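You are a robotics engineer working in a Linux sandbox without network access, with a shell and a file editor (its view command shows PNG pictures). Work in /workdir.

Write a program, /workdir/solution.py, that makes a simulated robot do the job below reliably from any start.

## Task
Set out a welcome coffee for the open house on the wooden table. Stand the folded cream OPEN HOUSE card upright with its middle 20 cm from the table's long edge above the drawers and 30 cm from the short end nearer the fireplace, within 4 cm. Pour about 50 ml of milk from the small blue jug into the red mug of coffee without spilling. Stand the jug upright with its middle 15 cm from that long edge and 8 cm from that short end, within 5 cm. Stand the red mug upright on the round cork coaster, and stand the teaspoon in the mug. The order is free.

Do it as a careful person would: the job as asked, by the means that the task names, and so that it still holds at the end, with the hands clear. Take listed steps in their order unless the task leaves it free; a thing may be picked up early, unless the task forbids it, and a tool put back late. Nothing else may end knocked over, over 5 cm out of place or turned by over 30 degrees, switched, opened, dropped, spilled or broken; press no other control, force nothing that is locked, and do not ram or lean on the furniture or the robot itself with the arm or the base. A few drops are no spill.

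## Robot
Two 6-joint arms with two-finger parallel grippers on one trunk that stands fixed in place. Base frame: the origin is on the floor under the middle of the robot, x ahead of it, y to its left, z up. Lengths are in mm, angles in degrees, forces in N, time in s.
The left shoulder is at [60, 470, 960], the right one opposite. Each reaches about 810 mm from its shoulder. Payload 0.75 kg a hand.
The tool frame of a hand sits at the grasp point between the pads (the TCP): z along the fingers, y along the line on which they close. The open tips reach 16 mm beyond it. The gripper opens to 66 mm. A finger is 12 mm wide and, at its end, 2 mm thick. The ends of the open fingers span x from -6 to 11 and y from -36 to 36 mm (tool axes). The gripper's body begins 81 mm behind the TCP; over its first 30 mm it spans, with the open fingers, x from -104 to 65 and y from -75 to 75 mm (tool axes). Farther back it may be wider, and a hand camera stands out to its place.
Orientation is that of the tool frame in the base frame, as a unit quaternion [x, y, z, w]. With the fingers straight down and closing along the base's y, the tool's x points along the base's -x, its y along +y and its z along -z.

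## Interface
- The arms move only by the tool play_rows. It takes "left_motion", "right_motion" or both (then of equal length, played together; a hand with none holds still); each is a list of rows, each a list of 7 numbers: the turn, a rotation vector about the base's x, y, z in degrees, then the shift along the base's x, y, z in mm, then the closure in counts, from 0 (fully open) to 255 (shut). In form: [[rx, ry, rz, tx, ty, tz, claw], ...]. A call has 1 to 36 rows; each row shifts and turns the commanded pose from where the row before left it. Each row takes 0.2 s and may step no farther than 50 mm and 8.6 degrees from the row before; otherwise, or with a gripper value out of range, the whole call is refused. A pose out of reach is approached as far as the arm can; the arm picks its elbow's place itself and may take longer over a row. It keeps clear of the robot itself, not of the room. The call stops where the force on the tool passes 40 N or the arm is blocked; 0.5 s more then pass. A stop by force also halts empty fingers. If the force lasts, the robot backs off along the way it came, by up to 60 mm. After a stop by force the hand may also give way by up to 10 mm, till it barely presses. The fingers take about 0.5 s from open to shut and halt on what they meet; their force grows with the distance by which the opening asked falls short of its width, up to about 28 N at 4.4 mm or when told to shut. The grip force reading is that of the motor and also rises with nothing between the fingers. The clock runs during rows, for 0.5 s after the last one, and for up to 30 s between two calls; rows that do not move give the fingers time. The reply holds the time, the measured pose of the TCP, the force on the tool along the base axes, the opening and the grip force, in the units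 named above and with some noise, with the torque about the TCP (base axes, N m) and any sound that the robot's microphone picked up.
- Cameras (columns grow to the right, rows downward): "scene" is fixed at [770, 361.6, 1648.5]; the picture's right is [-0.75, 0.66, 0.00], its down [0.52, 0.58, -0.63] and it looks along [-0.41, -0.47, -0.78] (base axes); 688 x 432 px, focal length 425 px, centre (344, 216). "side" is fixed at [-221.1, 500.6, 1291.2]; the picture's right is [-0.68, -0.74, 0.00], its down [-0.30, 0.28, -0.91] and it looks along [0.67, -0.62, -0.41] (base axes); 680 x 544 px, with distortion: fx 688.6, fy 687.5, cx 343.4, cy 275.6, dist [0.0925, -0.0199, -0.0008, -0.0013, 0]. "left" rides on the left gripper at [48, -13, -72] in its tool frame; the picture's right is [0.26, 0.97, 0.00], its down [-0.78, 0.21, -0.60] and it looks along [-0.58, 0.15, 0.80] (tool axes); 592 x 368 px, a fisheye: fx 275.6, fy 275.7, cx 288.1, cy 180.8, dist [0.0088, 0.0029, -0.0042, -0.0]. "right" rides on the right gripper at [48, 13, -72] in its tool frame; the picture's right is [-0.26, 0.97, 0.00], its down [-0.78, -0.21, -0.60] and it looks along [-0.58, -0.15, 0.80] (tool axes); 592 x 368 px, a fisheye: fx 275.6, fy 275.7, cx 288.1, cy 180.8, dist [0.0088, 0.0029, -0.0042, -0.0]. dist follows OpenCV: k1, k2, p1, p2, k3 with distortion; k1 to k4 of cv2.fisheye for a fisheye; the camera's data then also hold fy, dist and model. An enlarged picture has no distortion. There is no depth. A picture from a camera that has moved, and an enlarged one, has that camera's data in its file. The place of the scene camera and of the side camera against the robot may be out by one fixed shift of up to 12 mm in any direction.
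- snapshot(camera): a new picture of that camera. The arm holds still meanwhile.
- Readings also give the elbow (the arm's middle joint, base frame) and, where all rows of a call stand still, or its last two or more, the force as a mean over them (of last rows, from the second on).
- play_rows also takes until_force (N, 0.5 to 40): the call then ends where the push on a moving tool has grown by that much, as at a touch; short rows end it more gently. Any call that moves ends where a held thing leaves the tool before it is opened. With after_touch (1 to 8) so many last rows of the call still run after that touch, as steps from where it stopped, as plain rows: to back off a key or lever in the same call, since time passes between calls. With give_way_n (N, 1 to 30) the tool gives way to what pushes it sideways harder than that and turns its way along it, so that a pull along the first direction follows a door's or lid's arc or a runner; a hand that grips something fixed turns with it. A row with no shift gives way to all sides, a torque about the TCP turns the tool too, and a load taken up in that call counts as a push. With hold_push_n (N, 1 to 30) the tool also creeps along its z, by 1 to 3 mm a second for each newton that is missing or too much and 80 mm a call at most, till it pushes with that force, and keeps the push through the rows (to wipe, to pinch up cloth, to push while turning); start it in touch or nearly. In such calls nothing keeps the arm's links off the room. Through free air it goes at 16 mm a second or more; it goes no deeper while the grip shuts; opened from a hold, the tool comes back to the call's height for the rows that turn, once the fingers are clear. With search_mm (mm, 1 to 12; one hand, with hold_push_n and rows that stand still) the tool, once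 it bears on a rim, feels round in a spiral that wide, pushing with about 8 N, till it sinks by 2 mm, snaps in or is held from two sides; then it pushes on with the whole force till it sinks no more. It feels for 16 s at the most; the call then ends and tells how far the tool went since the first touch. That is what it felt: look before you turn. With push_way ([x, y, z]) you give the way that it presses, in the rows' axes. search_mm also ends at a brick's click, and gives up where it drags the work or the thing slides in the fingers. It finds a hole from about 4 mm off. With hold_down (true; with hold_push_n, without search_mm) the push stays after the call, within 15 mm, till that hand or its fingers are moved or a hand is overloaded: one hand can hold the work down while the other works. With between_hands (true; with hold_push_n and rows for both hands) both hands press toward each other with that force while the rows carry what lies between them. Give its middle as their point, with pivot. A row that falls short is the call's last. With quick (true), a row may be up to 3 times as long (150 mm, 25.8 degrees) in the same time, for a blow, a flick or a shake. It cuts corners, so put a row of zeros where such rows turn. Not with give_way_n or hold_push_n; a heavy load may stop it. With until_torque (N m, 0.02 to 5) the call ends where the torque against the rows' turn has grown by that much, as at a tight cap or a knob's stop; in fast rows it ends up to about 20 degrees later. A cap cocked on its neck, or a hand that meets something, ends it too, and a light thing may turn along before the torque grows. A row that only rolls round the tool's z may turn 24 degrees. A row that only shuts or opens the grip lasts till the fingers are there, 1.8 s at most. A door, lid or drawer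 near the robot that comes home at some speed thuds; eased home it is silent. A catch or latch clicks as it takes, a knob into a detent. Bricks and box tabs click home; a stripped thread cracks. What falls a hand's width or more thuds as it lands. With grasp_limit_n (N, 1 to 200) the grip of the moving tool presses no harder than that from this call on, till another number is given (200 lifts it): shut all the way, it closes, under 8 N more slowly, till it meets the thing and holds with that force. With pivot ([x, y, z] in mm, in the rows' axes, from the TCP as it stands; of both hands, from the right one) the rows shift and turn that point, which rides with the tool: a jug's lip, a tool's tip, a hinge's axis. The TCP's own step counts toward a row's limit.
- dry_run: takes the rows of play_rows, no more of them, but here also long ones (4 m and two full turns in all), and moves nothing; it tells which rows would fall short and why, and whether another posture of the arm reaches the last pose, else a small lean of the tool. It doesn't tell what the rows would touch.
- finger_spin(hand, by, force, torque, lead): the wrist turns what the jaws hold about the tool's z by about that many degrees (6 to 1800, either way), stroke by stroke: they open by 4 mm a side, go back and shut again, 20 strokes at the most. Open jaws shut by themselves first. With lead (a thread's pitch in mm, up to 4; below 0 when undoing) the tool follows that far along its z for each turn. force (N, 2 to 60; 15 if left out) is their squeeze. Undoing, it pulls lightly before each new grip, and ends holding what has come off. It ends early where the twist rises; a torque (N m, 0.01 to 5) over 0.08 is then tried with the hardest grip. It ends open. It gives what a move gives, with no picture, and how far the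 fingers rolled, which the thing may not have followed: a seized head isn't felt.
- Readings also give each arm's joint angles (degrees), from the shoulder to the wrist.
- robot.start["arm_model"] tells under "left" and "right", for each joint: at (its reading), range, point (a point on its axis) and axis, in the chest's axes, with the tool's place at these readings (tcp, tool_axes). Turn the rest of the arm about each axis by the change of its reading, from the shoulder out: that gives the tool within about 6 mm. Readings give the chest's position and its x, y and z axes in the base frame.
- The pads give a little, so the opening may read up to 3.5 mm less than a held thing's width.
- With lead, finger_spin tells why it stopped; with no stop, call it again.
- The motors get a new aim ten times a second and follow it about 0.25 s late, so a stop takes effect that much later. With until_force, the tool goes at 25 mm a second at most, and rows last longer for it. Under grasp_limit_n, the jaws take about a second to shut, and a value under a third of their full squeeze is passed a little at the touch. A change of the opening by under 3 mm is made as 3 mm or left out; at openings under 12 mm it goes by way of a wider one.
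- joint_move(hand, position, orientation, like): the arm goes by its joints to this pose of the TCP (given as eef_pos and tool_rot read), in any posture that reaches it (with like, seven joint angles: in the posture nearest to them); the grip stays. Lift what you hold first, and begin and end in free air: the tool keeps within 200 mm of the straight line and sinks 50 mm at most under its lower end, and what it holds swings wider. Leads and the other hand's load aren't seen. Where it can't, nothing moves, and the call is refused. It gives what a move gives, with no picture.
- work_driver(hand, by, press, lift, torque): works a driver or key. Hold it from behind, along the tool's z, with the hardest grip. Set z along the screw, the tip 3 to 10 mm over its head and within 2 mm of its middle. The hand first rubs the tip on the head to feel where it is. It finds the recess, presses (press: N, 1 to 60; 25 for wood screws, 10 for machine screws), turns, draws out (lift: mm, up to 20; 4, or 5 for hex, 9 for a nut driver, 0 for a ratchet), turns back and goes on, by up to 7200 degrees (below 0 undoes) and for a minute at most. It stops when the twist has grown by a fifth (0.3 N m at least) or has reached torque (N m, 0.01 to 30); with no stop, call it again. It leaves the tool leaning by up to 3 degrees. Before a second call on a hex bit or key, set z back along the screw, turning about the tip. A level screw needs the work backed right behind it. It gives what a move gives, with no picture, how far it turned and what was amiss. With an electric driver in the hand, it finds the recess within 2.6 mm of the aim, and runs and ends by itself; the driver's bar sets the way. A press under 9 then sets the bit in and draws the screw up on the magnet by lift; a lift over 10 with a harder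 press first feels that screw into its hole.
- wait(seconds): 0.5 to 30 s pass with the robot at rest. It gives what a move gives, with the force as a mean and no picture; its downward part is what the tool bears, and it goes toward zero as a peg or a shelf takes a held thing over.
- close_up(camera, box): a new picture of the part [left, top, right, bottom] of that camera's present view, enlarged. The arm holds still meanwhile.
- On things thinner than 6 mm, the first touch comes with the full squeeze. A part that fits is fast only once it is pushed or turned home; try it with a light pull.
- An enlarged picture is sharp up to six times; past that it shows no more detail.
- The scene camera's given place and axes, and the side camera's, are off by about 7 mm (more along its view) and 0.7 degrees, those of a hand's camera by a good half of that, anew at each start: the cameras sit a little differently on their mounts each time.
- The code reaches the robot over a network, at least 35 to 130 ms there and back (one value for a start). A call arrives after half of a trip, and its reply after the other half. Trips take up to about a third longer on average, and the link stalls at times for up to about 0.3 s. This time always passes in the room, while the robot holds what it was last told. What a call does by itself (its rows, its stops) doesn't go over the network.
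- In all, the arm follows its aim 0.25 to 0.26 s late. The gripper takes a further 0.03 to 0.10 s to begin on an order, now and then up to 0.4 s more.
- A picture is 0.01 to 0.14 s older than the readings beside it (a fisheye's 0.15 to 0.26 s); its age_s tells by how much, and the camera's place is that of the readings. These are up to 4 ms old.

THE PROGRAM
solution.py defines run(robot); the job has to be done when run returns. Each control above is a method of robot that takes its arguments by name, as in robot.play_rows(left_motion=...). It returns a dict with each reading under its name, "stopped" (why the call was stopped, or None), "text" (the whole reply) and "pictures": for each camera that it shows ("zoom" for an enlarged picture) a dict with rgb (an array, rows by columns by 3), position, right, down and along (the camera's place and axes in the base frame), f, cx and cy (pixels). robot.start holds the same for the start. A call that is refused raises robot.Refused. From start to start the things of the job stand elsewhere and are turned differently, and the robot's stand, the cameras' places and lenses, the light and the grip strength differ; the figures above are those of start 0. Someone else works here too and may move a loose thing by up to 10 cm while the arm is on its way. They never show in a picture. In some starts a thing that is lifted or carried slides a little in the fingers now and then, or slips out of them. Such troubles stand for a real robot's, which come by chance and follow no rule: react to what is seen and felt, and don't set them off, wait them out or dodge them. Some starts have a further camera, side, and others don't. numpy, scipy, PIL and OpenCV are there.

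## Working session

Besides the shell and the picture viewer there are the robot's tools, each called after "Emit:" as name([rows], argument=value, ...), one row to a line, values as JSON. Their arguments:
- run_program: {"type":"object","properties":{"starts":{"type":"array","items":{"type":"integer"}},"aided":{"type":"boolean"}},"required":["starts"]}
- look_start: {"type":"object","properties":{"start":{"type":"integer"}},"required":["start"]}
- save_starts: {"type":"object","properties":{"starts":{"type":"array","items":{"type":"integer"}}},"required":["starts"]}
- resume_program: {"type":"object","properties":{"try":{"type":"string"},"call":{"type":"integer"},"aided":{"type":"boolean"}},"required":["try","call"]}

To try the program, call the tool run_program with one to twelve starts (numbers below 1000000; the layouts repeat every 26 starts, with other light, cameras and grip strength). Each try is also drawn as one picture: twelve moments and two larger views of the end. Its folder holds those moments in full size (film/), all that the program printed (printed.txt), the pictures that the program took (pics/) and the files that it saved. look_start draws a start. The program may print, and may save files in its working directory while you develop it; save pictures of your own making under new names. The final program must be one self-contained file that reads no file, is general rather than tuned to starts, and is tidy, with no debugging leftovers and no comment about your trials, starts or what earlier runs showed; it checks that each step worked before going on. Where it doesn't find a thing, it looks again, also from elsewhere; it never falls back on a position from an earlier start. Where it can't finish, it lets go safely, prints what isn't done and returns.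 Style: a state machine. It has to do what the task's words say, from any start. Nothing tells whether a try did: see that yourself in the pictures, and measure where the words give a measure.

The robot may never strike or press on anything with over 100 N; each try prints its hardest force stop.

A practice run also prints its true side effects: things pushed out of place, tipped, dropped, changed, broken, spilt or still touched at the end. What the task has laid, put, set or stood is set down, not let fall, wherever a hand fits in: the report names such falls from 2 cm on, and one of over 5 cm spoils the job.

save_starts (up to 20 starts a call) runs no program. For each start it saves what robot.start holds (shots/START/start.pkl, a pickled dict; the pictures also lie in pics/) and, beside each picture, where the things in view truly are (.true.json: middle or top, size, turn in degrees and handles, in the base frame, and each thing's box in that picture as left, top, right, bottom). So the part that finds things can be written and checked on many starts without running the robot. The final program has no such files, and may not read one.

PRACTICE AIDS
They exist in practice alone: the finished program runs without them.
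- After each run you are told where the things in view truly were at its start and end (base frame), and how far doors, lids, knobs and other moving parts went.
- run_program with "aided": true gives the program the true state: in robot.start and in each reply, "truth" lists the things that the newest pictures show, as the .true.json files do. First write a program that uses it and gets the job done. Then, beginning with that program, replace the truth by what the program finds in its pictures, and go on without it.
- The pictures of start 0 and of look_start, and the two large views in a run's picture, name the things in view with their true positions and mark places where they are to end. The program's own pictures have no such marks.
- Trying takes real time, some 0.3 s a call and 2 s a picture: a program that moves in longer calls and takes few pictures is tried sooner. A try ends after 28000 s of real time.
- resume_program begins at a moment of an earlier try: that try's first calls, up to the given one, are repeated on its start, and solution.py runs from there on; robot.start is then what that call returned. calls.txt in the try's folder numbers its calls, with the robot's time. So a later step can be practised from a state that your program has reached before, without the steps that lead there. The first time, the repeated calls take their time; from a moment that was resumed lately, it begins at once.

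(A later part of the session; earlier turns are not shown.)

```bash
cd /workdir; cat src/40_arm.py src/45_motion.py src/50_room.py
```

```text
# ----------------------------------------------------------------------------
# The arm: kinematics and body.
# ----------------------------------------------------------------------------

FULL_OPENING = 66.0
FLANGE = np.array([[0, 0, 1], [0, 1, 0], [-1, 0, 0.0]])


def box_points(x, y, z, spacing=16.0):
    ticks = [np.linspace(a, b, int((b - a) / spacing) + 2) for a, b in (x, y, z)]
    grid = np.stack(np.meshgrid(*ticks, indexing="ij"), -1)
    on_face = np.ones(grid.shape[:3], bool)
    on_face[1:-1, 1:-1, 1:-1] = False
    return grid[on_face]


# A finger, from its tip back: z, least and greatest x, least and greatest distance from its pad.
FINGER = np.array(FINGER_SECTIONS, float)
PALM = [box_points((-28, 32), (-75, 75), (-111, -81)), box_points((36, 65), (-25, 25), (-92, -66)),
        box_points((-104, -30), (-25, 25), (-140, -85)), box_points((-35, 30), (-30, 30), (-235, -111), 25)]


def finger_corners(side, opening, sections=FINGER):
    return np.array([[[x0, y0, z], [x1, y0, z], [x1, y1, z], [x0, y1, z]]
                     for z, x0, x1, y0, y1 in sections]) * [1, side, 1] + [0, side * opening / 2, 0]


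def finger_points(opening):
    rails = [finger_corners(side, opening)[:, k] for side in (1, -1) for k in range(4)]
    return np.vstack([polyline(rail, 7.0) for rail in rails])


class FingerTips:
    """The ends of the two fingers, as the hand's own camera sees them."""

    def __init__(self, opening):
        self.parts = [Wedge(finger_corners(side, opening, FINGER[:2]).reshape(-1, 3)) for side in (1, -1)]

    def bulk(self, p):
        return np.full(p.shape[:-1], 99.0)


class Wedge:
    """A convex body between four front and four back corners; its back has no outline."""

    kind = "dark"

    def __init__(self, corners):
        self.corners = corners

    def outline(self, eye):
        view = self.corners - eye
        flat = view @ tool_axes(view.mean(0), np.array([1.0, 0, 0]))
        hull = cv2.convexHull((flat[:, :2] / flat[:, 2:]).astype(np.float32), returnPoints=False).ravel()
        points, normals = [], []
        for a, b in zip(hull, np.roll(hull, -1)):
            if min(a, b) < 4:
                line = polyline(self.corners[[a, b]], 1.0)
                line = (line[1:] + line[:-1]) / 2
                n = unit(np.cross(view[a], view[b]))
                points.append(line)
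                normals.append(np.tile(-np.sign(n @ view.mean(0)) * n, (len(line), 1)))
        return np.vstack(points), np.vstack(normals)


class Kinematics:
    """A six-joint arm with a spherical wrist, measured from the robot's own model of itself."""

    JOINTS = [0, 1, 3, 4, 5, 6]

    def __init__(self, model, chest):
        at, axis, point = (np.array(model[k])[self.JOINTS] for k in ("at", "axis", "point"))
        self.low, self.high = np.array(model["range"])[self.JOINTS].T
        self.shoulder = np.round(chest) + point[1]
        self.upper, self.fore = length(point[2] - point[1]), length(point[4] - point[2])
        self.hand = length(model["tcp"] - point[4])
        self.crook = math.degrees(math.acos((point[2] - point[1])[2] / self.upper)) - at[1]
        if (point[2] - point[1])[:2] @ (point[4] - point[1])[:2] < 0:
            self.crook = -self.crook - 2 * at[1]
        mirror = np.sign(axis[0, 2])
        self.signs = np.array([mirror, 1, 1, mirror, 1, mirror])

    def chain(self, q):
        """The tool's pose, and a point on and the axis of each joint."""
        a = q * self.signs
        waist = rot_z(a[0])
        elbow = self.shoulder + waist @ rot_y(a[1] + self.crook)[:, 2] * self.upper
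        fore = waist @ rot_y(a[1] + a[2] - 90)
        wrist = elbow + fore[:, 0] * self.fore
        bent = fore @ rot_x(a[3]) @ rot_y(a[4])
        tool = pose(bent @ rot_x(a[5]) @ FLANGE, wrist + bent[:, 0] * self.hand)
        points = np.array([self.shoulder, self.shoulder, elbow, wrist, wrist, wrist])
        axes = np.array([UP, waist[:, 1], waist[:, 1], fore[:, 0], bent[:, 1], bent[:, 0]]) * self.signs[:, None]
        return tool, points, axes

    def tool(self, q):
        return self.chain(q)[0]

    def jacobian(self, q, point):
        """The twist about a point of the hand for one degree of each joint."""
        _, points, axes = self.chain(q)
        return np.vstack([axes.T, np.radians(np.cross(axes, point - points)).T])

    def solve(self, T):
        """The joint angles for a tool pose, with the elbow up and the wrist bent down; None if there are none."""
        R = T[:3, :3] @ FLANGE.T
        x, y, z = T[:3, 3] - self.hand * R[:, 0] - self.shoulder
        cosine = (x * x + y * y + z * z - self.upper ** 2 - self.fore ** 2) / (2 * self.upper * self.fore)
        if abs(cosine) > 0.999:
            return None
        bend = math.acos(cosine)
        raised = math.atan2(math.hypot(x, y), z) - math.atan2(self.fore * math.sin(bend), self.upper + self.fore * cosine)
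        arm = [bearing((x, y)), math.degrees(raised) - self.crook, math.degrees(bend) + self.crook]
        M = (rot_z(arm[0]) @ rot_y(arm[1] + arm[2] - 90)).T @ R
        wrist = [math.atan2(M[1, 0], -M[2, 0]), math.acos(min(1, max(-1, M[0, 0]))), math.atan2(M[0, 1], M[0, 2])]
        return np.r_[arm, np.degrees(wrist)] * self.signs

    def leeway(self, q):
        """How many degrees the joints are from their limits, a stretched elbow and a straight wrist."""
        return min((q - self.low).min(), (self.high - q).min(), q[2] - self.crook - 10, q[4] - 8)

    def bodies(self, T, q, opening):
        """The arm as convex clouds of points: the fingers first."""
        points = self.chain(q)[1]
        parts = [finger_corners(side, opening).reshape(-1, 3) for side in (1, -1)] + PALM
        cube = box_points(*[(-30, 30)] * 3, 99)
        links = [np.vstack([points[a] + cube, points[b] + cube]) for a, b in ((2, 3), (1, 2))]
        return [apply(T, part) for part in parts] + links


class Trouble(Exception):
    """A step did not work out."""


# How far the command runs ahead of each joint while it turns in its positive and its negative direction.
LEAD = np.array([[0.2, 0.9, -0.3, 0.3, 0.4, 0.3], [-0.2, -1.7, -1.2, -0.4, -0.2, -0.3]])


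class Arm:
    """One arm, moved along paths of true joint angles in spite of its soft joints."""

    def __init__(self, link, name):
        start = link.robot.start
        self.link, self.name = link, name
        self.kinematics = Kinematics(start["arm_model"][name], start["chest position"])
        self.joints = Joints(self.kinematics)
        self.take_in(start)
        self.hand = Placed(np.eye(4), self.joints)
        self.camera = Placed(inv(self.hand.T) @ camera_pose(start["pictures"][name]), self.hand)
        self.command, self.lead = self.joints.read.copy(), LEAD.copy()
        self.claw, self.load = 255 * (1 - self.opening / FULL_OPENING), None

    def take_in(self, reply):
        self.joints.read = np.array(reply[self.name + "_joint angles"], float)[Kinematics.JOINTS]
        self.opening = reply[self.name + "_width"]

    @property
    def q(self):
        return self.joints.read + self.joints.value

    def tool(self, q):
        return self.kinematics.tool(q) @ self.hand.local

    def solve(self, T, leeway=0.0):
        q = self.kinematics.solve(T @ inv(self.hand.local))
        return q if q is not None and self.kinematics.leeway(q) > leeway else None

    def straight(self, poses, leeway=0.0, spacing=12.0):
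        """The joint path along straight lines through tool poses; None if the arm cannot follow it."""
        path = [self.solve(poses[0], min(leeway, 0))]
        for A, B in zip(poses, poses[1:]):
            twist = twist_between(A, B)
            count = math.ceil(max(length(twist[3:]), 3 * length(twist[:3]), 1) / spacing)
            for k in range(1, count + 1):
                q = self.solve(twisted(A, twist * k / count), leeway)
                if q is None or path[-1] is None or np.abs(q - path[-1]).max() > 2.5 * spacing:
                    return None
                path.append(q)

    def play(self, commands, still=0, **options):
        """Send joint commands, one a row."""
        rows, before = [], self.kinematics.tool(self.command)
        for command in commands:
            now = self.kinematics.tool(command)
            twist = twist_between(before, now)
            count = math.ceil(max(length(twist[:3]) / 8.4, length(twist[3:]) / 48, 1e-3))
            rows += [[*map(float, twist / count), round(self.claw)]] * count
            before, self.command = now, command
        rows += [[0.0] * 6 + [round(self.claw)]] * still
        for k in range(0, len(rows), 36):
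            reply = self.link.call("play_rows", **{self.name + "_motion": rows[k:k + 36]}, **options)
            if reply["stopped"]:
                self.command = self.joints.read.copy()
                raise Trouble(f"the {self.name} arm was stopped: {reply['stopped']}")

    def follow(self, path, speed, learn=True):
        """Go along a joint path at this speed (mm/s), with a gentle start and end."""
        path = np.vstack([self.q, path]) - self.joints.value
        tools = [self.kinematics.tool(q) for q in path]
        steps = [twist_between(A, B) for A, B in zip(tools, tools[1:])]
        run = np.r_[0, np.cumsum([max(length(s[3:]), 4.5 * length(s[:3]), 1e-3) for s in steps])]
        count = math.ceil(run[-1] / (0.2 * speed)) + 2
        pace = np.minimum(np.minimum(np.arange(count), np.arange(count)[::-1]) + 1, 3)
        marks = np.cumsum(pace) / pace.sum() * run[-1]
        here, ahead, commands = path[0], self.command - path[0], []
        for q in np.stack([np.interp(marks, run, c) for c in path.T], -1):
            ahead = np.clip(ahead + 12 * (q - here), self.lead[1], self.lead[0])
            commands.append(q + ahead)
            here = q
        self.play(commands, still=1)
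        if learn and speed <= 80:
            self.learn(ahead == self.lead)

    def learn(self, pulling):
        self.link.log.append((self.name, self.joints.read.copy(), self.command - self.joints.read, pulling.copy(), self.lead.copy(), self.load is not None))
        self.lead = np.where(pulling, self.command - self.joints.read, self.lead)
        least = 0.4 * (LEAD[0] - LEAD[1])
        self.lead[0] = np.where(pulling[1], np.maximum(self.lead[0], self.lead[1] + least), self.lead[0])
        self.lead[1] = np.minimum(self.lead[1], self.lead[0] - least)
        self.lead = np.clip(self.lead, LEAD - 3, LEAD + 3)

    def settle(self, q, within):
        """Correct the joints one by one until the tool is this near (mm) to where they put it."""
        self.link.call("wait", seconds=0.5)
        for _ in range(6):
            off = q - self.q
            effect = self.kinematics.jacobian(q, self.hand.at) * [[2], [2], [2], [1], [1], [1]]
            wrong = np.linalg.norm(effect, axis=0) * np.abs(off) > 0.45 * within
            if length(effect @ off) < within or not wrong.any():
                break
            pulling = np.array([wrong & (off > 0), wrong & (off < 0)])
            aim = np.where(wrong, q - self.joints.value + (pulling * self.lead).sum(0), self.command)
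            self.play([(self.command + aim) / 2, aim], still=1)
            self.learn(pulling)

    def go(self, poses, speed, within=None, learn=True):
        """Move the tool along straight lines through poses."""
        path = self.straight([self.hand.T, *poses], leeway=-6)
        if path is None:
            raise Trouble(f"the {self.name} arm cannot reach along its way")
        self.follow(path[1:], speed, learn)
        if within:
            self.settle(path[-1], within)

    def set_fingers(self, opening, force=200):
        self.claw = 255 * (1 - opening / FULL_OPENING)
        self.play([], still=3, grasp_limit_n=force)


class Link:
    """The connection to the robot; every reply brings the readings of both arms up to date."""

    def __init__(self, robot):
        self.robot, self.log = robot, []
        self.arms = [Arm(self, name) for name in ("left", "right")]

    def call(self, control, **arguments):
        try:
            reply = getattr(self.robot, control)(**arguments)
        except self.robot.Refused as refusal:
            raise Trouble(f"{control} was refused: {refusal}") from refusal
        for arm in self.arms:
            if arm.name + "_width" in reply:
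                arm.take_in(reply)
        self.last = reply
        return reply


# ----------------------------------------------------------------------------
# The room: where things are, kept up to date from all cameras.
# ----------------------------------------------------------------------------

ON_TABLE = [0.05, 0.05, 10, 6, 6, 0.1]
IN_HAND = [3, 3, 3, 3, 3, 3]
SLACK = np.array([0.3, 0.3, 0.3, 1.2, 1.2, 1.2])


class Room:
    def __init__(self, link):
        self.link, self.arms, self.belief = link, link.arms, Belief()
        self.table, self.slab = Placed(np.eye(4)), Thing(Slab(), np.eye(4))
        self.things, self.evidence, self.corner = {}, {}, None
        self.cameras = {arm.name: arm.camera for arm in self.arms}
        self.lenses = link.robot.start["pictures"]
        self.fixed = [name for name in ("scene", "side") if name in self.lenses]
        for name in self.fixed:
            self.cameras[name] = Placed(camera_pose(self.lenses[name]))
            self.belief.admit(self.cameras[name], [0.6, 0.6, 0.6, 8, 8, 9])
        for arm in self.arms:
            self.belief.admit(arm.joints, [0.8, 1, 1, 2.5, 2.5, 2.5])
            self.belief.admit(arm.camera, [0.3, 0.3, 0.3, 3.5, 3.5, 3.5])

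    def riding_on(self, carrier):
        return [t for t in self.things.values() if t.rides_on(carrier)]

    def picture(self, name, focus=None):
        """A picture of a camera, enlarged on the points of focus; None if they are out of its view."""
        camera = self.cameras[name]
        if focus is None:
            data = self.link.call("snapshot", camera=name)["pictures"][name]
        else:
            lens = Picture(self.lenses[name], camera)
            size = np.array(lens.free.shape[::-1])
            pixels = lens.project(focus)
            middle, half = (pixels.max(0) + pixels.min(0)) / 2, np.maximum(np.ptp(pixels, axis=0) / 2 + 6, size / 14)
            box = np.clip([middle - half, middle + half], 0, size).astype(int)
            if (box[1] - box[0]).min() < 24:
                return None
            data = self.link.call("close_up", camera=name, box=box.ravel().tolist())["pictures"]["zoom"]
        return self.masked(name, data)

    def masked(self, name, data):
        picture = Picture(data, self.cameras[name])
        for arm in self.arms:
            bodies = arm.kinematics.bodies(arm.hand.T, arm.q, arm.opening)
            picture.hide(bodies[:2] if arm.name == name else bodies)
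        return picture

    def close_ups(self, things, margin):
        corners = box_points(*[(-margin, margin)] * 2, (0, 1), 999)
        focus = np.vstack([apply(t.T, t.shape.cloud[::3])[:, None] + corners for t in things]).reshape(-1, 3)
        return [p for p in (self.picture(name, focus) for name in self.fixed) if p]

    def calibrate_mount(self, arm, pictures):
        """Find where the hand's camera sits from where it sees the finger tips."""
        tips = Thing(FingerTips(arm.opening), np.eye(4), arm.hand)
        for picture in pictures:
            picture.free[3:-3, 3:-3] = 1
            picture.refresh()
        across = square_grid(11, 1.0) @ arm.camera.T[:3, :3].T
        tried = np.hstack([0 * across, across])
        best = tried[sum(agreement(p, tips, tried, slack=1.0) for p in pictures).argmax()]
        arm.camera.value = arm.camera.value - np.r_[0, 0, 0, best[3:] @ arm.camera.T[:3, :3]]
        cov, shares = adjust(self.belief, pictures, [tips], (2.5, 2, 1.5, 1, 1))
        self.tipshare = shares[0][..., 0]
        if shares[0][..., 0].max(0).min() < 0.5:
            self.belief.assume(self.belief.mean)
            return False
        self.belief.cov, self.belief.mean = cov, self.belief.values
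        return True

    def locate_roughly(self, pictures):
        """Look for the missing things all over the table in front of the robot."""
        for name, shape in SHAPES.items():
            if name not in self.things:
                score, T = search(pictures, shape, np.array([450, 0, TABLE_Z]), 500, tries=6)
                if T is not None:
                    self.things[name] = Thing(shape, T, self.table)

    def fit(self, pictures):
        """Fit everything to the pictures; returns the covariance and the shares by thing."""
        things = list(self.things.values())
        blockers = [t for t in things if t.shape.height > 30] + [self.slab]
        cov, shares = adjust(self.belief, pictures, things, blockers=blockers)
        return cov, dict(zip(self.things, shares))

    def admit(self, thing):
        thing.put(thing.local, thing.parent)
        self.belief.admit(thing, ON_TABLE if thing.parent is self.table else IN_HAND)

    def observe(self, arms, doubt=0.0):
        """Bring the belief up to date with pictures of these arms' cameras and the fixed ones."""
        self.link.call("wait", seconds=0.5)
        for arm in arms:
            arm.hand.put(np.eye(4), arm.joints)
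            self.belief.admit(arm.hand, SLACK if arm.load is None else 2 * SLACK)
        self.belief.admit(self.table, [1e-3, 1e-3, 3, 40, 40, 1e-3])
        for thing in self.things.values():
            self.admit(thing)
        pictures = [self.picture(arm.name) for arm in arms] + self.close_ups(self.things.values(), 25)
        standing_things = [t for t in self.things.values() if t.parent is self.table]
        at_things = np.hstack([np.radians(np.cross(np.eye(3), standing_things[0].at).T), np.eye(3)])
        for picture in pictures:
            L = self.belief.lever(picture.camera)
            cov = L @ self.belief.cov @ L.T
            if np.trace(at_things @ cov @ at_things.T) > 7 ** 2:
                align(self.belief, picture, standing_things, cov + np.diag([0] * 3 + [doubt ** 2] * 3))
        cov, shares = self.fit(pictures)
        moved = [name for name in shares if self.seek(name, shares[name], pictures)]
        if moved:
            cov, shares = self.fit(pictures)
        self.belief.cov, self.belief.mean = cov, self.belief.values
        self.shares, self.moved = shares, moved
        return pictures

    def seek(self, name, shares, pictures):
        """Search for a thing that isn't seen where it was believed to be; True if it was found elsewhere."""
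        thing = self.things[name]
        met, seen = shares.sum(0).T
        if thing.parent is not self.table or (met > 0.4 * seen - 0.1).all():
            return False
        stay = np.zeros((1, 6))
        if met.sum() > 0.4 * seen.sum() and isinstance(thing.shape, Vessel):
            score, T = sweep(pictures, thing.shape, thing.T, 4)
        else:
            pictures = pictures + self.close_ups([thing], 130)
            score, T = search(pictures, thing.shape, thing.at, 200)
        if T is None or score < sum(agreement(p, thing, stay)[0] for p in pictures) + 0.05:
            return False
        thing.place(T, self.table)
        self.admit(thing)
        return True
```

```bash
cd /workdir; cat src/60_plan.py src/65_grips.py; cat dev/common.py dev/e6.py dev/dbg.py dev/lib.py dev/lay.py dev/t3.py
```

```text
# ----------------------------------------------------------------------------
# Planning: clearances, ways through the air and places to look from.
# ----------------------------------------------------------------------------

PALM_POINTS = np.vstack(PALM)
HOVER = 60.0


def clearance(points, obstacles):
    """The least distance of the points from the things."""
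    least = 99.0
    for thing in obstacles:
        local = apply(inv(thing.T), points)
        near = local[((local - thing.shape.middle) ** 2).sum(-1) < (thing.shape.extent + 70) ** 2]
        if len(near):
            least = min(least, thing.shape.gap(near).min())
    return least


def joint_line(a, b, spacing=3.0):
    return np.linspace(a, b, int(np.abs(b - a).max() / spacing) + 2)


def viewpoints(arm, target, count):
    """Postures, as unlike as can be, from which the hand's camera looks down on a point."""
    found = []
    for distance in (290, 340, 400, 470, 550, 650):
        for tilt, toward, roll in itertools.product((0, 15, 30, 45), range(0, 360, 45), range(0, 360, 30)):
            R = tool_axes(rot(tilt * heading(toward)) @ -UP, heading(roll))
            eye = target - R @ unit([-0.4, 0, 0.9]) * distance
            T = pose(R, eye - R @ arm.camera.local[:3, 3])
            q = arm.solve(T, leeway=20)
            if q is not None and apply(T, np.vstack([PALM_POINTS, [0, 0, 16]]))[:, 2].min() > TABLE_Z + 180 and abs(q[3]) < 60:
                found.append(q)
        if len(found) > 50:
            break
    found = np.array(found).reshape(-1, 6)
    chosen = [arm.q]
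    while len(chosen) <= min(count, len(found)):
        gaps = np.linalg.norm((found[:, None] - chosen) * [2, 2, 2, 1.5, 1.5, 0.6], axis=-1)
        chosen.append(found[gaps[:, 0].argmin() if len(chosen) == 1 else gaps[:, 1:].min(1).argmax()])
    return sorted(chosen[1:], key=lambda q: q[5])


def hand_points(opening):
    return np.vstack([finger_points(opening), PALM_POINTS])


def backed(T, distance):
    return T @ pose(None, [0, 0, -distance])


def shortfall(value, least, enough):
    """A cost that is zero for a value that is enough, and forbids one under the least."""
    return np.inf if value < least else (max(0.0, enough - value) / (enough - least)) ** 2


def rest_posture(room, arm):
    """A posture beside the table in which the arm hides least from the fixed cameras."""
    spots = np.vstack([t.at + square_grid(60, 30) + [0, 0, 40] for t in room.things.values()])

    def hidden(q):
        cost = 0.002 * abs(q[0] + 10)
        for name, weight in zip(room.fixed, (1.0, 0.5)):
            lens = Picture(room.lenses[name], room.cameras[name])
            lens.hide(arm.kinematics.bodies(arm.tool(q), q, FULL_OPENING))
            cost += weight * (1 - lens.read(lens.free, lens.project(spots)).mean())
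        return cost

    return min((np.array([waist, shoulder, elbow, 0, 180 - shoulder - elbow, 0.0])
                for waist in (-34, -10, 12) for shoulder, elbow in ((-10, 92), (-32, 112))), key=hidden)


def hand_clearance(room, poses, opening, ignore=()):
    """The least distance of the hand in these poses from the things, the trunk and the table."""
    points = np.vstack([apply(T, hand_points(opening)) for T in poses])
    palm = np.vstack([apply(T, PALM_POINTS) for T in poses])
    obstacles = [t for t in room.things.values() if t not in ignore] + [room.slab]
    return min(clearance(points, obstacles), palm[:, 2].min() - TABLE_Z - 10)


def travel(room, arm, goal):
    """Take a hand that holds nothing that could spill through the air to a posture."""
    start, held = arm.q, room.riding_on(arm.hand)

    def room_on(path):
        poses = [arm.tool(q) for q in path]
        own = np.vstack([finger_points(arm.opening)] + [apply(inv(arm.hand.T) @ t.T, t.shape.cloud) for t in held])
        points = np.vstack([apply(T, own) for T in poses])
        return min(hand_clearance(room, poses, arm.opening, held), points[:, 2].min() - TABLE_Z,
                   clearance(points, [t for t in room.things.values() if t not in held]))

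    def raised(q, height):
        return np.linspace(q, q - np.array([0, 1, 0, 0, 0, 0]) * height, int(height / 3) + 2)

    ways = []
    enough = min(35, room_on([start]) - 2, room_on([goal]) - 2)
    for up, down in sorted(itertools.product((0, 8, 18, 30), repeat=2), key=sum):
        out, home = raised(start, up), raised(goal, down)[::-1]
        path = np.vstack([out, joint_line(out[-1], home[0]), home])
        ways.append((room_on(path), len(ways), path))
        if ways[-1][0] >= enough:
            break
    gap, _, path = max(ways)
    if gap < min(3, enough):
        raise Trouble(f"the {arm.name} arm finds no free way")
    arm.follow(path, 200)


def reach_cost(arm, poses):
    worst = 0.0
    for T in poses:
        q = arm.solve(T)
        if q is None:
            return np.inf
        worst = max(worst, shortfall(arm.kinematics.leeway(q), 3, 20))
    return worst


def cheapest(options, refine, limit):
    """The best of (cost, option) pairs once `refine` has added its (cost, result) to at most so many."""
    best = np.inf, None
    for k, (cost, option) in enumerate(sorted(options, key=lambda o: o[0])):
        if cost >= best[0] - 0.03 or k >= (limit if best[1] else 5 * limit):
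            break
        extra, result = refine(option)
        if cost + extra < best[0]:
            best = cost + extra, result
    return best


def sweep_cost(room, arm, thing, grip, poses, least=6, enough=22, touching=()):
    """What it costs in nearness to things and to the arm's limits to move a held thing through poses."""
    path = arm.straight([T @ grip.T for T in poses], leeway=1, spacing=20)
    if path is None:
        return np.inf
    own = room.riding_on(thing)
    hands = [arm.tool(q) for q in path]
    cloud = np.vstack([apply(inv(thing.T @ grip.T) @ t.T, t.shape.cloud) for t in own])
    others = [t for t in room.things.values() if t not in own and t not in touching] + [room.slab]
    gap = min(hand_clearance(room, hands, grip.opening, own), clearance(np.vstack([apply(T, cloud) for T in hands]), others))
    return shortfall(gap, least, enough) + shortfall(min(map(arm.kinematics.leeway, path)), 1, 18)


def carry_way(room, arm, thing, grip, start, end):
    """The cheapest way for an upright thing, as low over the table as it can be: (cost, poses)."""
    aside = np.cross(unit((end - start)[:3, 3] * [1, 1, 0]), UP)

    def way(height, detour):
        top = TABLE_Z + height
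        a, b = (shifted(T, UP * max(0, top - T[2, 3])) for T in (start, end))
        return [a, shifted(blend(a, b, 0.5), aside * detour), b]

    def refine(poses):
        return sweep_cost(room, arm, thing, grip, poses, touching=[room.things["coaster"]]), poses

    options = [((height - 20) / 40 + abs(detour) / 250, way(height, detour))
               for height in (20, 35, 75, 120) for detour in (0, 45, -45, 90, -90, 140, -140)]
    return cheapest(options, refine, len(options))


def plan_carry(room, arm, thing, grip, start, targets, limit=8):
    """Choose among (cost, pose) targets for a held thing: (cost, (target, way))."""
    def refine(T):
        hand = T @ grip.T
        own = room.riding_on(thing)
        gap = hand_clearance(room, [backed(hand, d) for d in (0, 20, 40, HOVER)], grip.opening, own)
        cost = shortfall(gap, 6, 22)
        if cost == np.inf:
            return cost, None
        extra, way = carry_way(room, arm, thing, grip, start, T)
        return cost + extra, (T, way)

    options = []
    for cost, T in targets:
        turn = abs(wrap(bearing(T[:3, 0]) - bearing(start[:3, 0])))
        options.append((cost + turn / 400 + reach_cost(arm, [T @ grip.T, backed(T @ grip.T, HOVER)]), T))
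    return cheapest(options, refine, limit)


def plan_pick(room, thing, grips, onward, limit=10):
    """Choose an arm and a grip that also suit what `onward` does with the thing: (cost, (arm, grip))."""
    options = []
    for arm, grip in itertools.product(room.arms, grips):
        T = thing.T @ grip.T
        cost = grip.cost + reach_cost(arm, [T, backed(T, HOVER), shifted(T, 30 * UP)])
        if cost < np.inf:
            gap = hand_clearance(room, [backed(T, d) for d in (0, 20, 40, HOVER)], grip.opening, [thing])
            options.append((cost + shortfall(gap, 6, 22) + onward(arm, grip, rough=True), (arm, grip)))
    return cheapest(options, lambda choice: (onward(*choice, rough=False), choice), limit)


# ----------------------------------------------------------------------------
# Where the things are held, and the poses of spoon and jug at the mug.
# ----------------------------------------------------------------------------

# The hand's pose in the thing's frame, the opening before the grasp, the range of openings that hold, a cost.
Grip = collections.namedtuple("Grip", "T opening widths cost")


def pinch(point, slant, side, at=(3.2, 0, 16)):
    """The hand closing along y and leaning toward x, with the spot `at` of its fingers on a point."""
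    R = tool_axes(rot_y(slant) @ -UP, np.array([side, 0.0, 0]))
    return pose(R, point - R @ at)


def mug_grips():
    """By the rim, clear of the coffee."""
    return [Grip(pose(rot_z(turn + 90)) @ pinch([-0.18 * slant, -37, 74], slant, side), 26, (2, 9), abs(slant) / 80)
            for turn in range(50, 311, 20) for slant in (0, 15, -15, 30, -30) for side in (1, -1)]


def jug_grips():
    """By the top of the handle, with the edges of the fingers along the wall so that the jug cannot swing."""
    return [Grip(pinch([32.8, 0, 60], 9.7, -1, (8.1, 0, 16)), 30, (8, 17), 0.0),
            Grip(pinch([32.6, 0, 60], 15.4, 1, (-1.7, 0, 16)), 30, (8, 17), 1.0)]


def card_grips():
    """By the ridge."""
    return [Grip(pinch([x * np.sign(slant), 0, 43], slant, side), 30, (0.3, 16), abs(slant) / 100 + x / 60)
            for slant in (0, 15, -15, 30, -30, 42, -42, 52, -52) for x in ((0, 18) if abs(slant) > 25 else (0,))
            for side in (1, -1)]


def spoon_grips():
    """Near the end of the handle, with the tips down on the table."""
    return [Grip(pinch([98, 0, 0], slant, side, (8.1 if side > 0 else -1.7, 0, 16)), 26, (4, 13), abs(slant - 30) / 40)
            for slant in (34, 28, 20, 10, 0) for side in (1, -1)]


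def spoon_in_mug(turn, slope=26.0, foot=24.0):
    """The spoon's pose in the mug's frame, with its tip on the bottom and its handle leaning toward `turn`."""
    R = rot_y(slope - 90)
    return pose(rot_z(turn)) @ pose(R, [-foot, 0, 8] - R @ SHAPES["spoon"].spine(-22))


def pouring(mug, side, tilt):
    """The jug's pose when it is tilted over a mug, coming from the bearing `side`."""
    R = rot_z(side) @ rot_y(-tilt)
    out = np.interp(tilt, (0, 15, 30, 60), (54, 35, 19, 17))
    above = np.interp(tilt, (0, 15, 30, 45, 60), (18, 30, 38, 20, 15))
    return pose(R, mug[:3, 3] + out * heading(side) + (MUG.height + above) * UP - R @ [-39.0, 0, 100])


def survey(robot,which=('left','right'),count=4):
    link=Link(robot); room=Room(link)
    room.locate_roughly([room.masked('scene',room.lenses['scene'])])
    for arm in link.arms: travel(room,arm,rest_posture(room,arm))
    room.observe([])
    for arm in link.arms:
        if arm.name not in which: continue
        mid=np.median([t.at for t in room.things.values()],0)+[0,0,20]
        views=viewpoints(arm,mid,count); pics=[]
        for q in views[:0:-1]:
            travel(room,arm,q); pics.append(room.picture(arm.name))
        ok=room.calibrate_mount(arm,pics)
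        for q in views:
            travel(room,arm,q); pics=room.observe([arm],10)
        say(arm.name,'mount',ok,arm.camera.value,errs(room,robot.start['truth']),arm.joints.value)
        if arm.name=='right' or len(which)>1: travel(room,arm,rest_posture(room,arm))
    return link,room
def tru(link,name):
    r=link.call('snapshot',camera='scene')
    t=[t for t in r.get('truth',[]) if t['name']==NAMES[name] and 'centre' in t]
    return t[0] if t else None
def report(room,arm,name,tag,pics=False):
    p=room.observe([arm]); t=tru(room.link,name); th=room.things[name]
    if pics: dump(p,room.things.values(),tag)
    say('  ',tag,'w',arm.opening,'est lean %.1f z %.1f'%(lean(th.T),th.at[2]),'true',t and (t['tilt'],t['foot_top_z'],t['centre'],t['yaw']),'grip',twist_between(arm.grip0,th.local) if arm.load else '','slack',arm.hand.value)
def try_grip(room,arm,name,G,opening,tag,tilts=(),lift=20,force=200):
    thing=room.things[name]; opts=[]
    for k,g in enumerate(G):
        T=thing.T@g; qs=[arm.solve(x,5) for x in(T,backed(T,60),shifted(T,[0,0,lift]))]
        if all(q is not None for q in qs):
            c=hand_clearance(room,[T,backed(T,30),backed(T,60)],opening,[thing])
            if c>8: opts.append((min(c,25)+min(min(arm.kinematics.leeway(q) for q in qs),25),k))
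    if not opts: say(tag,'no option'); return
    g=G[max(opts)[1]]; say(tag,'option',max(opts),'self',clearance(apply(thing.T@g,hand_points(opening)),[thing]))
    travel(room,arm,arm.solve(backed(thing.T@g,60))); arm.set_fingers(66); room.observe([arm]); arm.set_fingers(opening)
    T=thing.T@g; arm.go([backed(T,20)],60,1.2); arm.go([T],30,1.0); report(room,arm,name,'open',True)
    say('   off',twist_between(thing.T@g,arm.hand.T),'q',arm.q)
    arm.set_fingers(0,force); say('   force',room.link.last[arm.name+'_finger_force']); T0=thing.T
    thing.place(thing.T,arm.hand); arm.load=thing; arm.grip0=thing.local; report(room,arm,name,'shut')
    H=arm.hand.T; arm.go([shifted(H,[0,0,lift])],25,2); report(room,arm,name,'up',True)
    room.link.call('wait',seconds=5); report(room,arm,name,'later')
    for a in tilts:
        try: arm.go([shifted(T0,[0,0,lift+15])@pose(rot_y(-a))@inv(thing.local)],25,2); report(room,arm,name,'tilt%d'%a)
        except Trouble as e: say('   ',e)
    arm.go([shifted(T0,[0,0,12])@inv(thing.local)],25,2); report(room,arm,name,'low')
    arm.go([shifted(T0,[0,0,-2])@inv(thing.local)],15,learn=False); report(room,arm,name,'down')
    arm.set_fingers(opening); thing.place(standing(thing.at,thing.yaw,TABLE_Z),room.table); arm.load=None
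    arm.go([backed(arm.hand.T,60)],40); report(room,arm,name,'off')
def handle_grips(x,z,a):
    zz=np.array([-math.sin(math.radians(a)),0,-math.cos(math.radians(a))])
    return [pose(tool_axes(zz,s*np.array([1.,0,-1])),[x,0,z]) for s in(1,-1)]
def rim_grips(r,z,skip=()):
    return [pose(rot_z(a))@pose(tool_axes(-UP,np.array([0,s*1.,0])),[r,0,z]) for a in range(45,316,15) if not any(abs(wrap(a-k))<45 for k in skip) for s in(1,-1)]
def braced(side,tip_z,gap):
    r=np.interp(tip_z,*JUG.profile[1:-1].T)
    corner,slope=((-1.7,18.5),(8.1,12.8))[side<0]
    a=slope+math.degrees(math.atan2(31-r,98.5-tip_z))
    R=tool_axes(rot_y(a)@-UP,np.array([side*1.,0,0]))
    return [pose(R,np.array([r+gap-0.5,0,tip_z])-R@[corner,0,16])]
def pick(room,arm,name,grip,press=0):
    thing=room.things[name]
    travel(room,arm,arm.solve(backed(thing.T@grip.T,HOVER))); arm.set_fingers(66); room.observe([arm]); arm.set_fingers(grip.opening)
    T=thing.T@grip.T; arm.go([backed(T,20)],60,1.2)
    if press: arm.go([shifted(T,4*UP)],30,1.0); arm.go([shifted(T,-press*UP)],15,learn=False)
    else: arm.go([T],30,1.0)
    report(room,arm,name,'open',True); say('   off',twist_between(thing.T@grip.T,arm.hand.T),'q',arm.q)
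    arm.set_fingers(0); thing.place(thing.T,arm.hand); arm.load=thing; arm.grip0=thing.local; report(room,arm,name,'shut')
    arm.go([shifted(arm.hand.T,[0,0,20])],25,2); report(room,arm,name,'up',True)
def held(arm,grip): return grip._replace(T=inv(arm.load.local))
def put(room,arm,name,grip,targets):
    thing=room.things[name]; g=held(arm,grip); c,(T,way)=plan_carry(room,arm,thing,g,standing(thing.at,thing.yaw,thing.at[2]),targets); say('carry',c,[w[:3,3] for w in way])
    arm.go([w@g.T for w in way],60,2); report(room,arm,name,'over',True); g=held(arm,grip)
    arm.go([shifted(T,6*UP)@g.T],25,1.5); arm.go([shifted(T,-2*UP)@g.T],15,learn=False); report(room,arm,name,'down')
    arm.set_fingers(grip.opening); thing.place(standing(thing.at,thing.yaw,T[2,3]),room.table); arm.load=None
    arm.go([backed(arm.hand.T,60)],40); report(room,arm,name,'off',True); say('   miss',thing.at-T[:3,3])
def move(room,name,grips,targets):
    thing=room.things[name]; t0=time.process_time()
    def onward(arm,grip,rough):
        if rough: return min(c+reach_cost(arm,[T@grip.T]) for c,T in targets[::3])
        return plan_carry(room,arm,thing,grip,thing.T,targets,3)[0]
    c,(arm,grip)=plan_pick(room,thing,grips,onward); say(name,'plan',c,arm.name,grip.T[:3,3],grip.T[:3,2],time.process_time()-t0)
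    pick(room,arm,name,grip); put(room,arm,name,grip,targets); return arm
def run(robot):
    link,room=survey(robot,('left',)); arm,other=link.arms; th=room.things; co=th['coaster']; mug=th['mug']; sp=th['spoon']; jug=th['jug']
    opts=[]
    def onward(a,g,rough): return min(reach_cost(a,[mug.T@spoon_in_mug(b)@g.T,shifted(mug.T@spoon_in_mug(b)@g.T,110*UP)])+abs(wrap(b))/200 for b in range(0,360,20)) if rough else 0
    c,(arm,g)=plan_pick(room,sp,spoon_grips(),onward); say('spoon plan',c,g.T[:3,2])
    pick(room,arm,'spoon',g,2.5); g=held(arm,g)
    b=min(range(0,360,20),key=lambda b:reach_cost(arm,[mug.T@spoon_in_mug(b)@g.T,shifted(mug.T@spoon_in_mug(b)@g.T,110*UP)])+abs(wrap(b))/200); say('b',b)
    arm.go([shifted(arm.hand.T,80*UP)],80); travel(room,arm,arm.solve(shifted(mug.T@spoon_in_mug(b)@g.T,110*UP))); report(room,arm,'spoon','over',True); g=held(arm,g)
    T=mug.T@spoon_in_mug(b)@g.T; arm.go([shifted(T,110*UP)],40,1.5); arm.go([shifted(T,10*UP)],50,1.5); arm.go([T],15,learn=False); report(room,arm,'spoon','in',True)
    arm.set_fingers(26); arm.load=None; sp.put(spoon_in_mug(b,34,29),mug); arm.go([backed(arm.hand.T,60)],40); report(room,arm,'spoon','off',True)
    u=heading(45); v=heading(-45)
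    if th['card'].at[1]>0: move(room,'card',card_grips(),[(0,standing(co.at+10*u+120*v,y,760)) for y in range(0,360,15)])
    move(room,'mug',mug_grips(),[(abs(wrap(y+35))/100,standing(co.at,y,766)) for y in range(0,360,15)])
    report(room,arm,'spoon','moved')
    g=jug_grips()[0]; pick(room,arm,'jug',g); g=held(arm,g)
    sides=[(sweep_cost(room,arm,jug,g,[pouring(mug.T,s,t) for t in range(0,81,10)],3,10),s) for s in range(0,360,15)]; say([(round(c,2),s) for c,s in sides if c<9]); side=min(sides)[1]
    c,way=carry_way(room,arm,jug,g,standing(jug.at,jug.yaw,jug.at[2]),pouring(mug.T,side,0)); say(c)
    arm.go([w@g.T for w in way],60,2)
    top=mug.at+80*UP; best=[]
    for d,el,az,roll in itertools.product((260,330,400),(35,45),range(-130,-60,10),range(0,360,45)):
        look=-(heading(az)*math.cos(math.radians(el))+UP*math.sin(math.radians(el))); R=rot(look*roll)@tool_axes(look,UP)@tool_axes(unit([-0.4,0,0.9]),np.array([1.,0,0])).T
        T=pose(R,top-look*d-R@other.camera.local[:3,3]); q=other.solve(T,10)
        if q is not None and apply(T,hand_points(66))[:,2].min()>900: best.append((d+abs(az+85)+abs(q[3]),len(best),q))
    travel(room,other,min(best)[2]); say('observer',min(best)); room.observe([arm,other],10); zs=[]
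    for t in [0,15,30]+list(range(34,76,4))+[45,30,15,0]:
        g=held(arm,g); arm.go([pouring(mug.T,side,t)@g.T],25,2); r=link.call('wait',seconds=2); p=room.observe([arm,other]); tr=tru(link,'jug')
        say('tilt',t,'est %.1f'%lean(jug.T),tr and tr['tilt'],'lip',apply(inv(mug.T)@jug.T,[-39,0,100]),twist_between(arm.grip0,jug.local),r['text'][r['text'].find('ound')-1:][:80] if 'ound' in r['text'] else '')
        if t in(0,50,70): dump(p,th.values(),'pour')
        f=mug.at+box_points((-50,50),(-50,50),(60,110),999)
        for cam in(other.name,'scene','side'):
            z=room.picture(cam,f)
            if z: zs.append((t,cam,{k:(v.astype(np.uint8) if k in('rgb','free') else v) for k,v in z.__dict__.items() if k not in('camera','tints')},{n:x.T for n,x in th.items()}))
    pickle.dump(zs,open('zs.pkl','wb')); say([t for t in link.last['truth'] if 'mug' in t['name'] or 'jug' in t['name']])
    travel(room,other,rest_posture(room,other))
    put(room,arm,'jug',g,[(0,standing(co.at-45*u-105*v,y,760)) for y in range(0,360,15)])
    pickle.dump(link.log,open('log.pkl','wb'))
import pickle, time
np.set_printoptions(precision=1, suppress=True, linewidth=220)
NAMES={'jug':'milk jug','mug':'mug','card':'open house sign','coaster':'coaster','spoon':'teaspoon'}
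_LOG=open('log.txt','w')
def say(*a):
    print(*a,file=_LOG,flush=True)
def true_pose(n,t):
    c=np.array(t['centre']); y=t['yaw']
    if n=='mug': c=c-18.6*heading(y)
    if n=='jug': c=c-18.9*heading(y)
    if n=='spoon': c=c+48*heading(y); y+=180
    return standing(c,y,t['foot_top_z'][0])
def draw(pic,things,scale=1,mask=True):
    im=np.clip(pic.rgb[:,:,::-1],0,255).astype(np.uint8).copy()
    if mask: im[pic.free<0.5]=im[pic.free<0.5]*0.85+[25,0,25]
    for t in things:
        for k,p,n in t.outline(pic.eye):
            for x,y in np.round(pic.project(p)).astype(int):
                if 0<=x<im.shape[1] and 0<=y<im.shape[0]: im[y,x]=(0,255,0)
    return im
_N=[0]
def dump(pics,things,tag=''):
    ims=[draw(p,things) for p in pics]; h=max(i.shape[0] for i in ims)
    cv2.imwrite('v%03d%s.jpg'%(_N[0],tag),np.hstack([np.pad(i,((0,h-i.shape[0]),(0,0),(0,0))) for i in ims])); _N[0]+=1
def errs(room,truth):
    th={t['name']:t for t in truth if 'centre' in t}; out=''
    for n,t in room.things.items():
        if NAMES[n] in th:
            T=true_pose(n,th[NAMES[n]]); out+=' %s(%4.1f %4.1f %4.1f)'%(n[:3],*(t.at-T[:3,3])[:2],wrap((t.yaw-bearing(T[:3,0]))*360/max(t.shape.turns,1))*t.shape.turns/360)
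    return out
def ratios(room):
    return ' '.join(n[:3]+':'+','.join('%.1f/%.1f'%tuple(x) for x in s.sum(0)) for n,s in room.shares.items())
import glob, os, sys, pickle, json, time
_src=''.join(open(f).read() for f in sorted(glob.glob('/workdir/src/[0-8]*.py')))
open('/workdir/dev/_cat.py','w').write(_src) if not os.path.exists('/workdir/dev/_cat.py') or open('/workdir/dev/_cat.py').read()!=_src else None
from _cat import *
from data import *
from mont import mont
np.set_printoptions(precision=1,suppress=True,linewidth=200)
NAMES={'jug':'milk jug','mug':'mug','card':'open house sign','coaster':'coaster','spoon':'teaspoon'}
def true_pose(n,t):
    c=np.array(t['centre']); y=t['yaw']
    if n=='mug': c=c-18.6*heading(y)
    if n=='jug': c=c-18.9*heading(y)
    if n=='spoon': c=c+48*heading(y); y+=180
    return standing(c,y,t['foot_top_z'][0])
def true_things(start):
    th=truth0(start); return {n:Thing(SHAPES[n],true_pose(n,th[m])) for n,m in NAMES.items()}
def draw(pic,things,scale=1,crop=None,mask=True):
    im=np.clip(pic.rgb[:,:,::-1],0,255).astype(np.uint8).copy()
    if mask: im[pic.free<0.5]=im[pic.free<0.5]*0.8+[40,0,40]
    im=cv2.resize(im,None,fx=scale,fy=scale,interpolation=cv2.INTER_CUBIC)
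    for t in things:
        for k,p,n in t.outline(pic.eye):
            if not len(p): continue
            for u in (pic.project(p)+.5)*scale-.5:
                x,y=np.round(u).astype(int)
                if 0<=x<im.shape[1] and 0<=y<im.shape[0]: im[y:y+1+(scale>1),x:x+1+(scale>1)]=(0,255,0)
    return im
from scipy.spatial.transform import Rotation
def readT(r,h): return pose(Rotation.from_quat(r[h+'_tool_rot']).as_matrix(), r[h+'_eef_pos'])
def readq(r,h): return np.array(r[h+'_joint angles'])[[0,1,3,4,5,6]]
def start_of(i): return pickle.load(open(f'/workdir/shots/{i}/start.pkl','rb'))
from lib import *
def table_of(i):
    th=truth0(i); tt=true_things(i); yaw=th['coaster']['yaw']
    c=tt['coaster'].at-190*heading(yaw)-180*heading(yaw-90); c[2]=760
    return c,yaw
if __name__=='__main__':
  for i in range(26):
    tt=true_things(i); c,yaw=table_of(i)
    uv=lambda t:((t.at-c)@heading(yaw),(t.at-c)@heading(yaw-90),wrap(t.yaw-yaw))
    print('%2d'%i,'%3.0f'%yaw,'c(%3.0f,%4.0f)'%tuple(c[:2]),' '.join('%s(%3.0f,%4.0f,%4.0f|%3.0f,%3.0f)'%(n[:3],*tt[n].at[:2],tt[n].yaw,*uv(tt[n])[:2]) for n in tt if n!='coaster'))
from lib import *
class FakeRobot:
    def __init__(s,st): s.start=st
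np.set_printoptions(precision=1)
def errs(room,tt): return ' '.join('%s(%4.1f %4.1f %4.1f)'%(n[:3],*(t.at-tt[n].at)[:2],wrap((t.yaw-tt[n].yaw)*360/max(t.shape.turns,1))*t.shape.turns/360) for n,t in room.things.items())
st=int(sys.argv[1]); L=load(f'/workdir/runs/005_start{st}'); s0=start_of(st); tt=true_things(st)
link=Link(FakeRobot(s0)); room=Room(link)
def pic(e):
    for a in link.arms: a.take_in(e['read'])
    p=Picture(e['pic'],room.cameras[e['cam']])
    for arm in link.arms:
        b=arm.kinematics.bodies(arm.q,66); p.hide(b[:2] if arm.name==e['cam'] else b)
    return p
t0=time.time(); sc=pic(dict(read=s0,pic=s0['pictures']['scene'],cam='scene'))
for n in SHAPES: room.things[n]=search([sc],SHAPES[n],np.array([450,0,760]),500)[0][1]
print(errs(room,tt),time.time()-t0)
fixed=[pic(e) for e in L if e['cam']=='scene']
room.admit_things(); cov,sh=room.fit(fixed[:]); print(errs(room,tt),time.time()-t0); room.belief.cov,room.belief.mean=cov,room.belief.values
ims=[]
for h in link.arms:
  for e in [e for e in L if e['cam']==h.name][:5]:
    h.hand.put(np.eye(4),h.joints); room.belief.admit(h.hand,[.3,.3,.3,1.2,1.2,1.2]); room.admit_things(); p=pic(e)
    cov,sh=room.fit([p]+fixed[:2]); room.belief.cov,room.belief.mean=cov,room.belief.values
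    print(h.name[0],errs(room,tt),h.joints.value,h.hand.value[3:],(room.shares[0,:,0]*100).astype(int),(room.shares[0,:,1]*100).astype(int),'%.0f'%(time.time()-t0)); ims.append(draw(p,room.things.values()))
mont(ims[:2]+ims[5:7],2,'m1.png')
```

```bash
cd /workdir; ls runs/011_start2 runs/011_start2/pics | head -80; cat runs/011_start2/log.txt; cd dev; python lay.py
```

```text
runs/011_start2:
calls.txt
film
film.png
log.txt
pics
printed.txt
solution.py
v000open.jpg
v001up.jpg
v002over.jpg
v003in.jpg
v004off.jpg

runs/011_start2/pics:
000_left.json
000_left.png
000_right.json
000_right.png
000_scene.json
000_scene.png
000_side.json
000_side.png
005_zoom.json
005_zoom.png
006_zoom.json
006_zoom.png
010_left.json
010_left.png
013_left.json
013_left.png
015_left.json
015_left.png
020_left.json
020_left.png
021_zoom.json
021_zoom.png
022_zoom.json
022_zoom.png
026_left.json
026_left.png
027_zoom.json
027_zoom.png
028_zoom.json
028_zoom.png
032_left.json
032_left.png
033_zoom.json
033_zoom.png
034_zoom.json
034_zoom.png
038_left.json
038_left.png
039_zoom.json
039_zoom.png
040_zoom.json
040_zoom.png
045_left.json
045_left.png
046_zoom.json
046_zoom.png
047_zoom.json
047_zoom.png
061_left.json
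061_left.png
062_zoom.json
062_zoom.png
063_zoom.json
063_zoom.png
064_scene.json
064_scene.png
067_left.json
067_left.png
068_zoom.json
068_zoom.png
069_zoom.json
069_zoom.png
070_scene.json
070_scene.png
077_left.json
left mount True [-0.  -0.3  0.3  1.7  2.8  0.6]  jug( 0.2  1.8 -0.1) mug(-0.5  2.0 -0.8) coa(-0.4  0.8 -0.0) car(-0.8  1.4  0.0) spo( 0.2  0.9  0.2) [ 0.2 -0.1 -0.1 -1.   0.4  1.3]
spoon plan 1.3510740578595857 [-0.3  0.  -0.9]
   open w 26.6 est lean 0.0 z 760.0 true (0, [760.0, 774.0], [467.0, 339.0, 767.0], 135.0) grip  slack [ 0.  -0.2 -0.1  0.3  0.4  0.7]
   off [ 0.7 -0.  -0.7  0.2  1.6  0.1] q [ 23.4  50.2  67.8  -7.9  80.9 160.6]
   shut w 7.9 est lean 0.2 z 760.2 true (4, [759.0, 776.0], [470.0, 340.0, 767.0], 135.0) grip [ 0.7 -0.3  0.5  1.  -3.3 -2.2] slack [-0.3  0.1  0.1  0.6  0.7  1.3]
   up w 7.9 est lean 0.6 z 780.0 true (3, [778.0, 796.0], [470.0, 340.0, 787.0], 135.0) grip [-0.5 -0.9  0.3  0.2 -2.1 -1.7] slack [-0.1  0.3  0.1  1.1 -0.4  0.6]
b 0
   over w 7.9 est lean 62.4 z 890.7 true (74, [864.0, 1002.0], [402.0, 114.0, 933.0], -134.0) grip [-3.1 -1.8 -2.7 -2.1  5.1 -4. ] slack [-0.4  0.   0.  -0.2 -0.9 -0.5]
   in w 7.9 est lean 64.4 z 787.8 true (73, [763.0, 903.0], [402.0, 120.0, 833.0], -149.0) grip [-2.7 -2.  -2.9 -1.8  6.  -2.4] slack [-0.4 -0.1  0.   0.4 -0.7 -0.9]
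   off w 25.9 est lean 59.4 z 784.4 true (71, [763.0, 902.0], [404.0, 121.0, 832.0], -148.0) grip  slack [-0.2  0.1  0.1 -0.1  0.  -0.7]
 0  45 c(261, 120) jug(368, 113,  45| 70, 80) mug(467,  28, 135| 80,211) car(566, -91, 117| 66,365) spo(468, 267, -45|250, 42)
 1  45 c(191, 191) jug(269, 171, 131| 41, 69) mug(377,  56,  53| 36,226) car(521,  -9, -14| 92,374) spo(397, 338, -45|249, 41)
 2  45 c(226, 226) jug(332, 219,  45| 69, 80) mug(390,  99,  52| 26,205) car(468,  35,  46| 36,306) spo(433, 373, -45|250, 42)
 3  45 c(191, 191) jug(284, 191,-141| 65, 65) mug(368, 122, -48| 76,173) car(478, -54, 140| 29,376) spo(397, 338, -45|249, 41)
 4  45 c(191, 120) jug(257, 127,  59| 51, 42) mug(343,  21,  49| 37,177) car(551, -50,   2|134,374) spo(397, 267, -45|249, 41)
 5  45 c(191, 191) jug(297, 184,  45| 69, 80) mug(380,  89, -48| 61,205) car(533, -60,  23| 64,419) spo(397, 338, -45|249, 41)
 6  45 c(191, 191) jug(277, 211,  59| 75, 47) mug(333, 112, -37| 45,156) car(548,   5, 120|121,384) spo(397, 338, -45|249, 41)
 7   0 c(270,   0) jug(294, -41,  -3| 24, 41) mug(318,-187,-102| 48,187) car(383,-368, 159|113,368) spo(520, -42, -90|250, 42)
 8  45 c(191, 191) jug(259, 192,  39| 49, 47) mug(400,  35, 108| 37,257) car(474, -49, -42| 30,370) spo(397, 338, -45|249, 41)
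 9  45 c(191, 191) jug(273, 170,  41| 42, 73) mug(384,  91,-164| 66,207) car(494, -35, -76| 54,374) spo(397, 338, -45|249, 41)
10  45 c(191, 191) jug(282, 168, 132| 48, 80) mug(393,  46,  83| 40,245) car(496, -23,  44| 64,367) spo(397, 338, -45|249, 41)
11   0 c(270,   0) jug(338, -61,  14| 68, 61) mug(346,-170,-107| 76,170) car(323,-362,-177| 53,362) spo(520, -42, -90|250, 42)
12  45 c(191, 191) jug(297, 184,  45| 69, 80) mug(384,  94,-166| 68,204) car(482, -13, -67| 61,350) spo(397, 338, -45|249, 41)
13  45 c(191, 191) jug(270, 172,  93| 42, 69) mug(373, 100, -31| 64,193) car(598,  33, -19|176,399) spo(397, 338, -45|249, 41)
14  45 c(191, 191) jug(252, 213,  44| 59, 28) mug(486,  19,-125| 87,330) car(569, -89, -25| 69,465) spo(397, 338, -45|249, 41)
15  45 c(191, 262) jug(297, 254,  45| 69, 80) mug(353, 156,  14| 39,190) car(549,  53,  13|105,401) spo(397, 409, -45|249, 41)
16  45 c(191, 191) jug(286, 192,-149| 68, 66) mug(388,  54, 127| 42,236) car(583,  20,-111|156,398) spo(397, 338, -45|249, 41)
17  45 c(191, 191) jug(289, 187,  45| 66, 72) mug(360,  97, -30| 53,185) car(487, -23,-145| 58,360) spo(397, 338, -45|249, 41)
18  45 c(191, 191) jug(274, 174, 109| 47, 70) mug(353,  78, -28| 34,194) car(564,  -1,   0|128,399) spo(397, 338, -45|249, 41)
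19  45 c(191, 191) jug(241, 195,  37| 38, 32) mug(315, 108,  53| 29,146) car(600, -28,-173|134,444) spo(397, 338, -45|249, 41)
20  45 c(191, 191) jug(278, 202,-130| 70, 53) mug(341, 114, -23| 52,160) car(500,  13, 158| 92,344) spo(397, 338, -45|249, 41)
21  45 c(226, 226) jug(319, 232,  41| 69, 61) mug(452,  62,  -5| 44,276) car(663, 126, -61|238,379) spo(433, 373, -45|250, 42)
22  45 c(226, 226) jug(308, 215,  73| 50, 66) mug(404,  91,  59| 31,221) car(560,  47,-157|109,362) spo(433, 373, -45|250, 42)
23  45 c(191, 262) jug(277, 299, -51| 87, 35) mug(424,  88, -13| 42,287) car(614,  80, 120|170,427) spo(397, 409, -45|249, 41)
24  45 c(191, 191) jug(297, 184,  45| 69, 80) mug(396,  99, 135| 80,210) car(461,  16,  57| 67,314) spo(397, 338, -45|249, 41)
25  45 c(191, 191) jug(244, 194,  45| 39, 35) mug(396,  99, 135| 80,210) car(441,  32,-133| 64,289) spo(397, 338, -45|249, 41)
```

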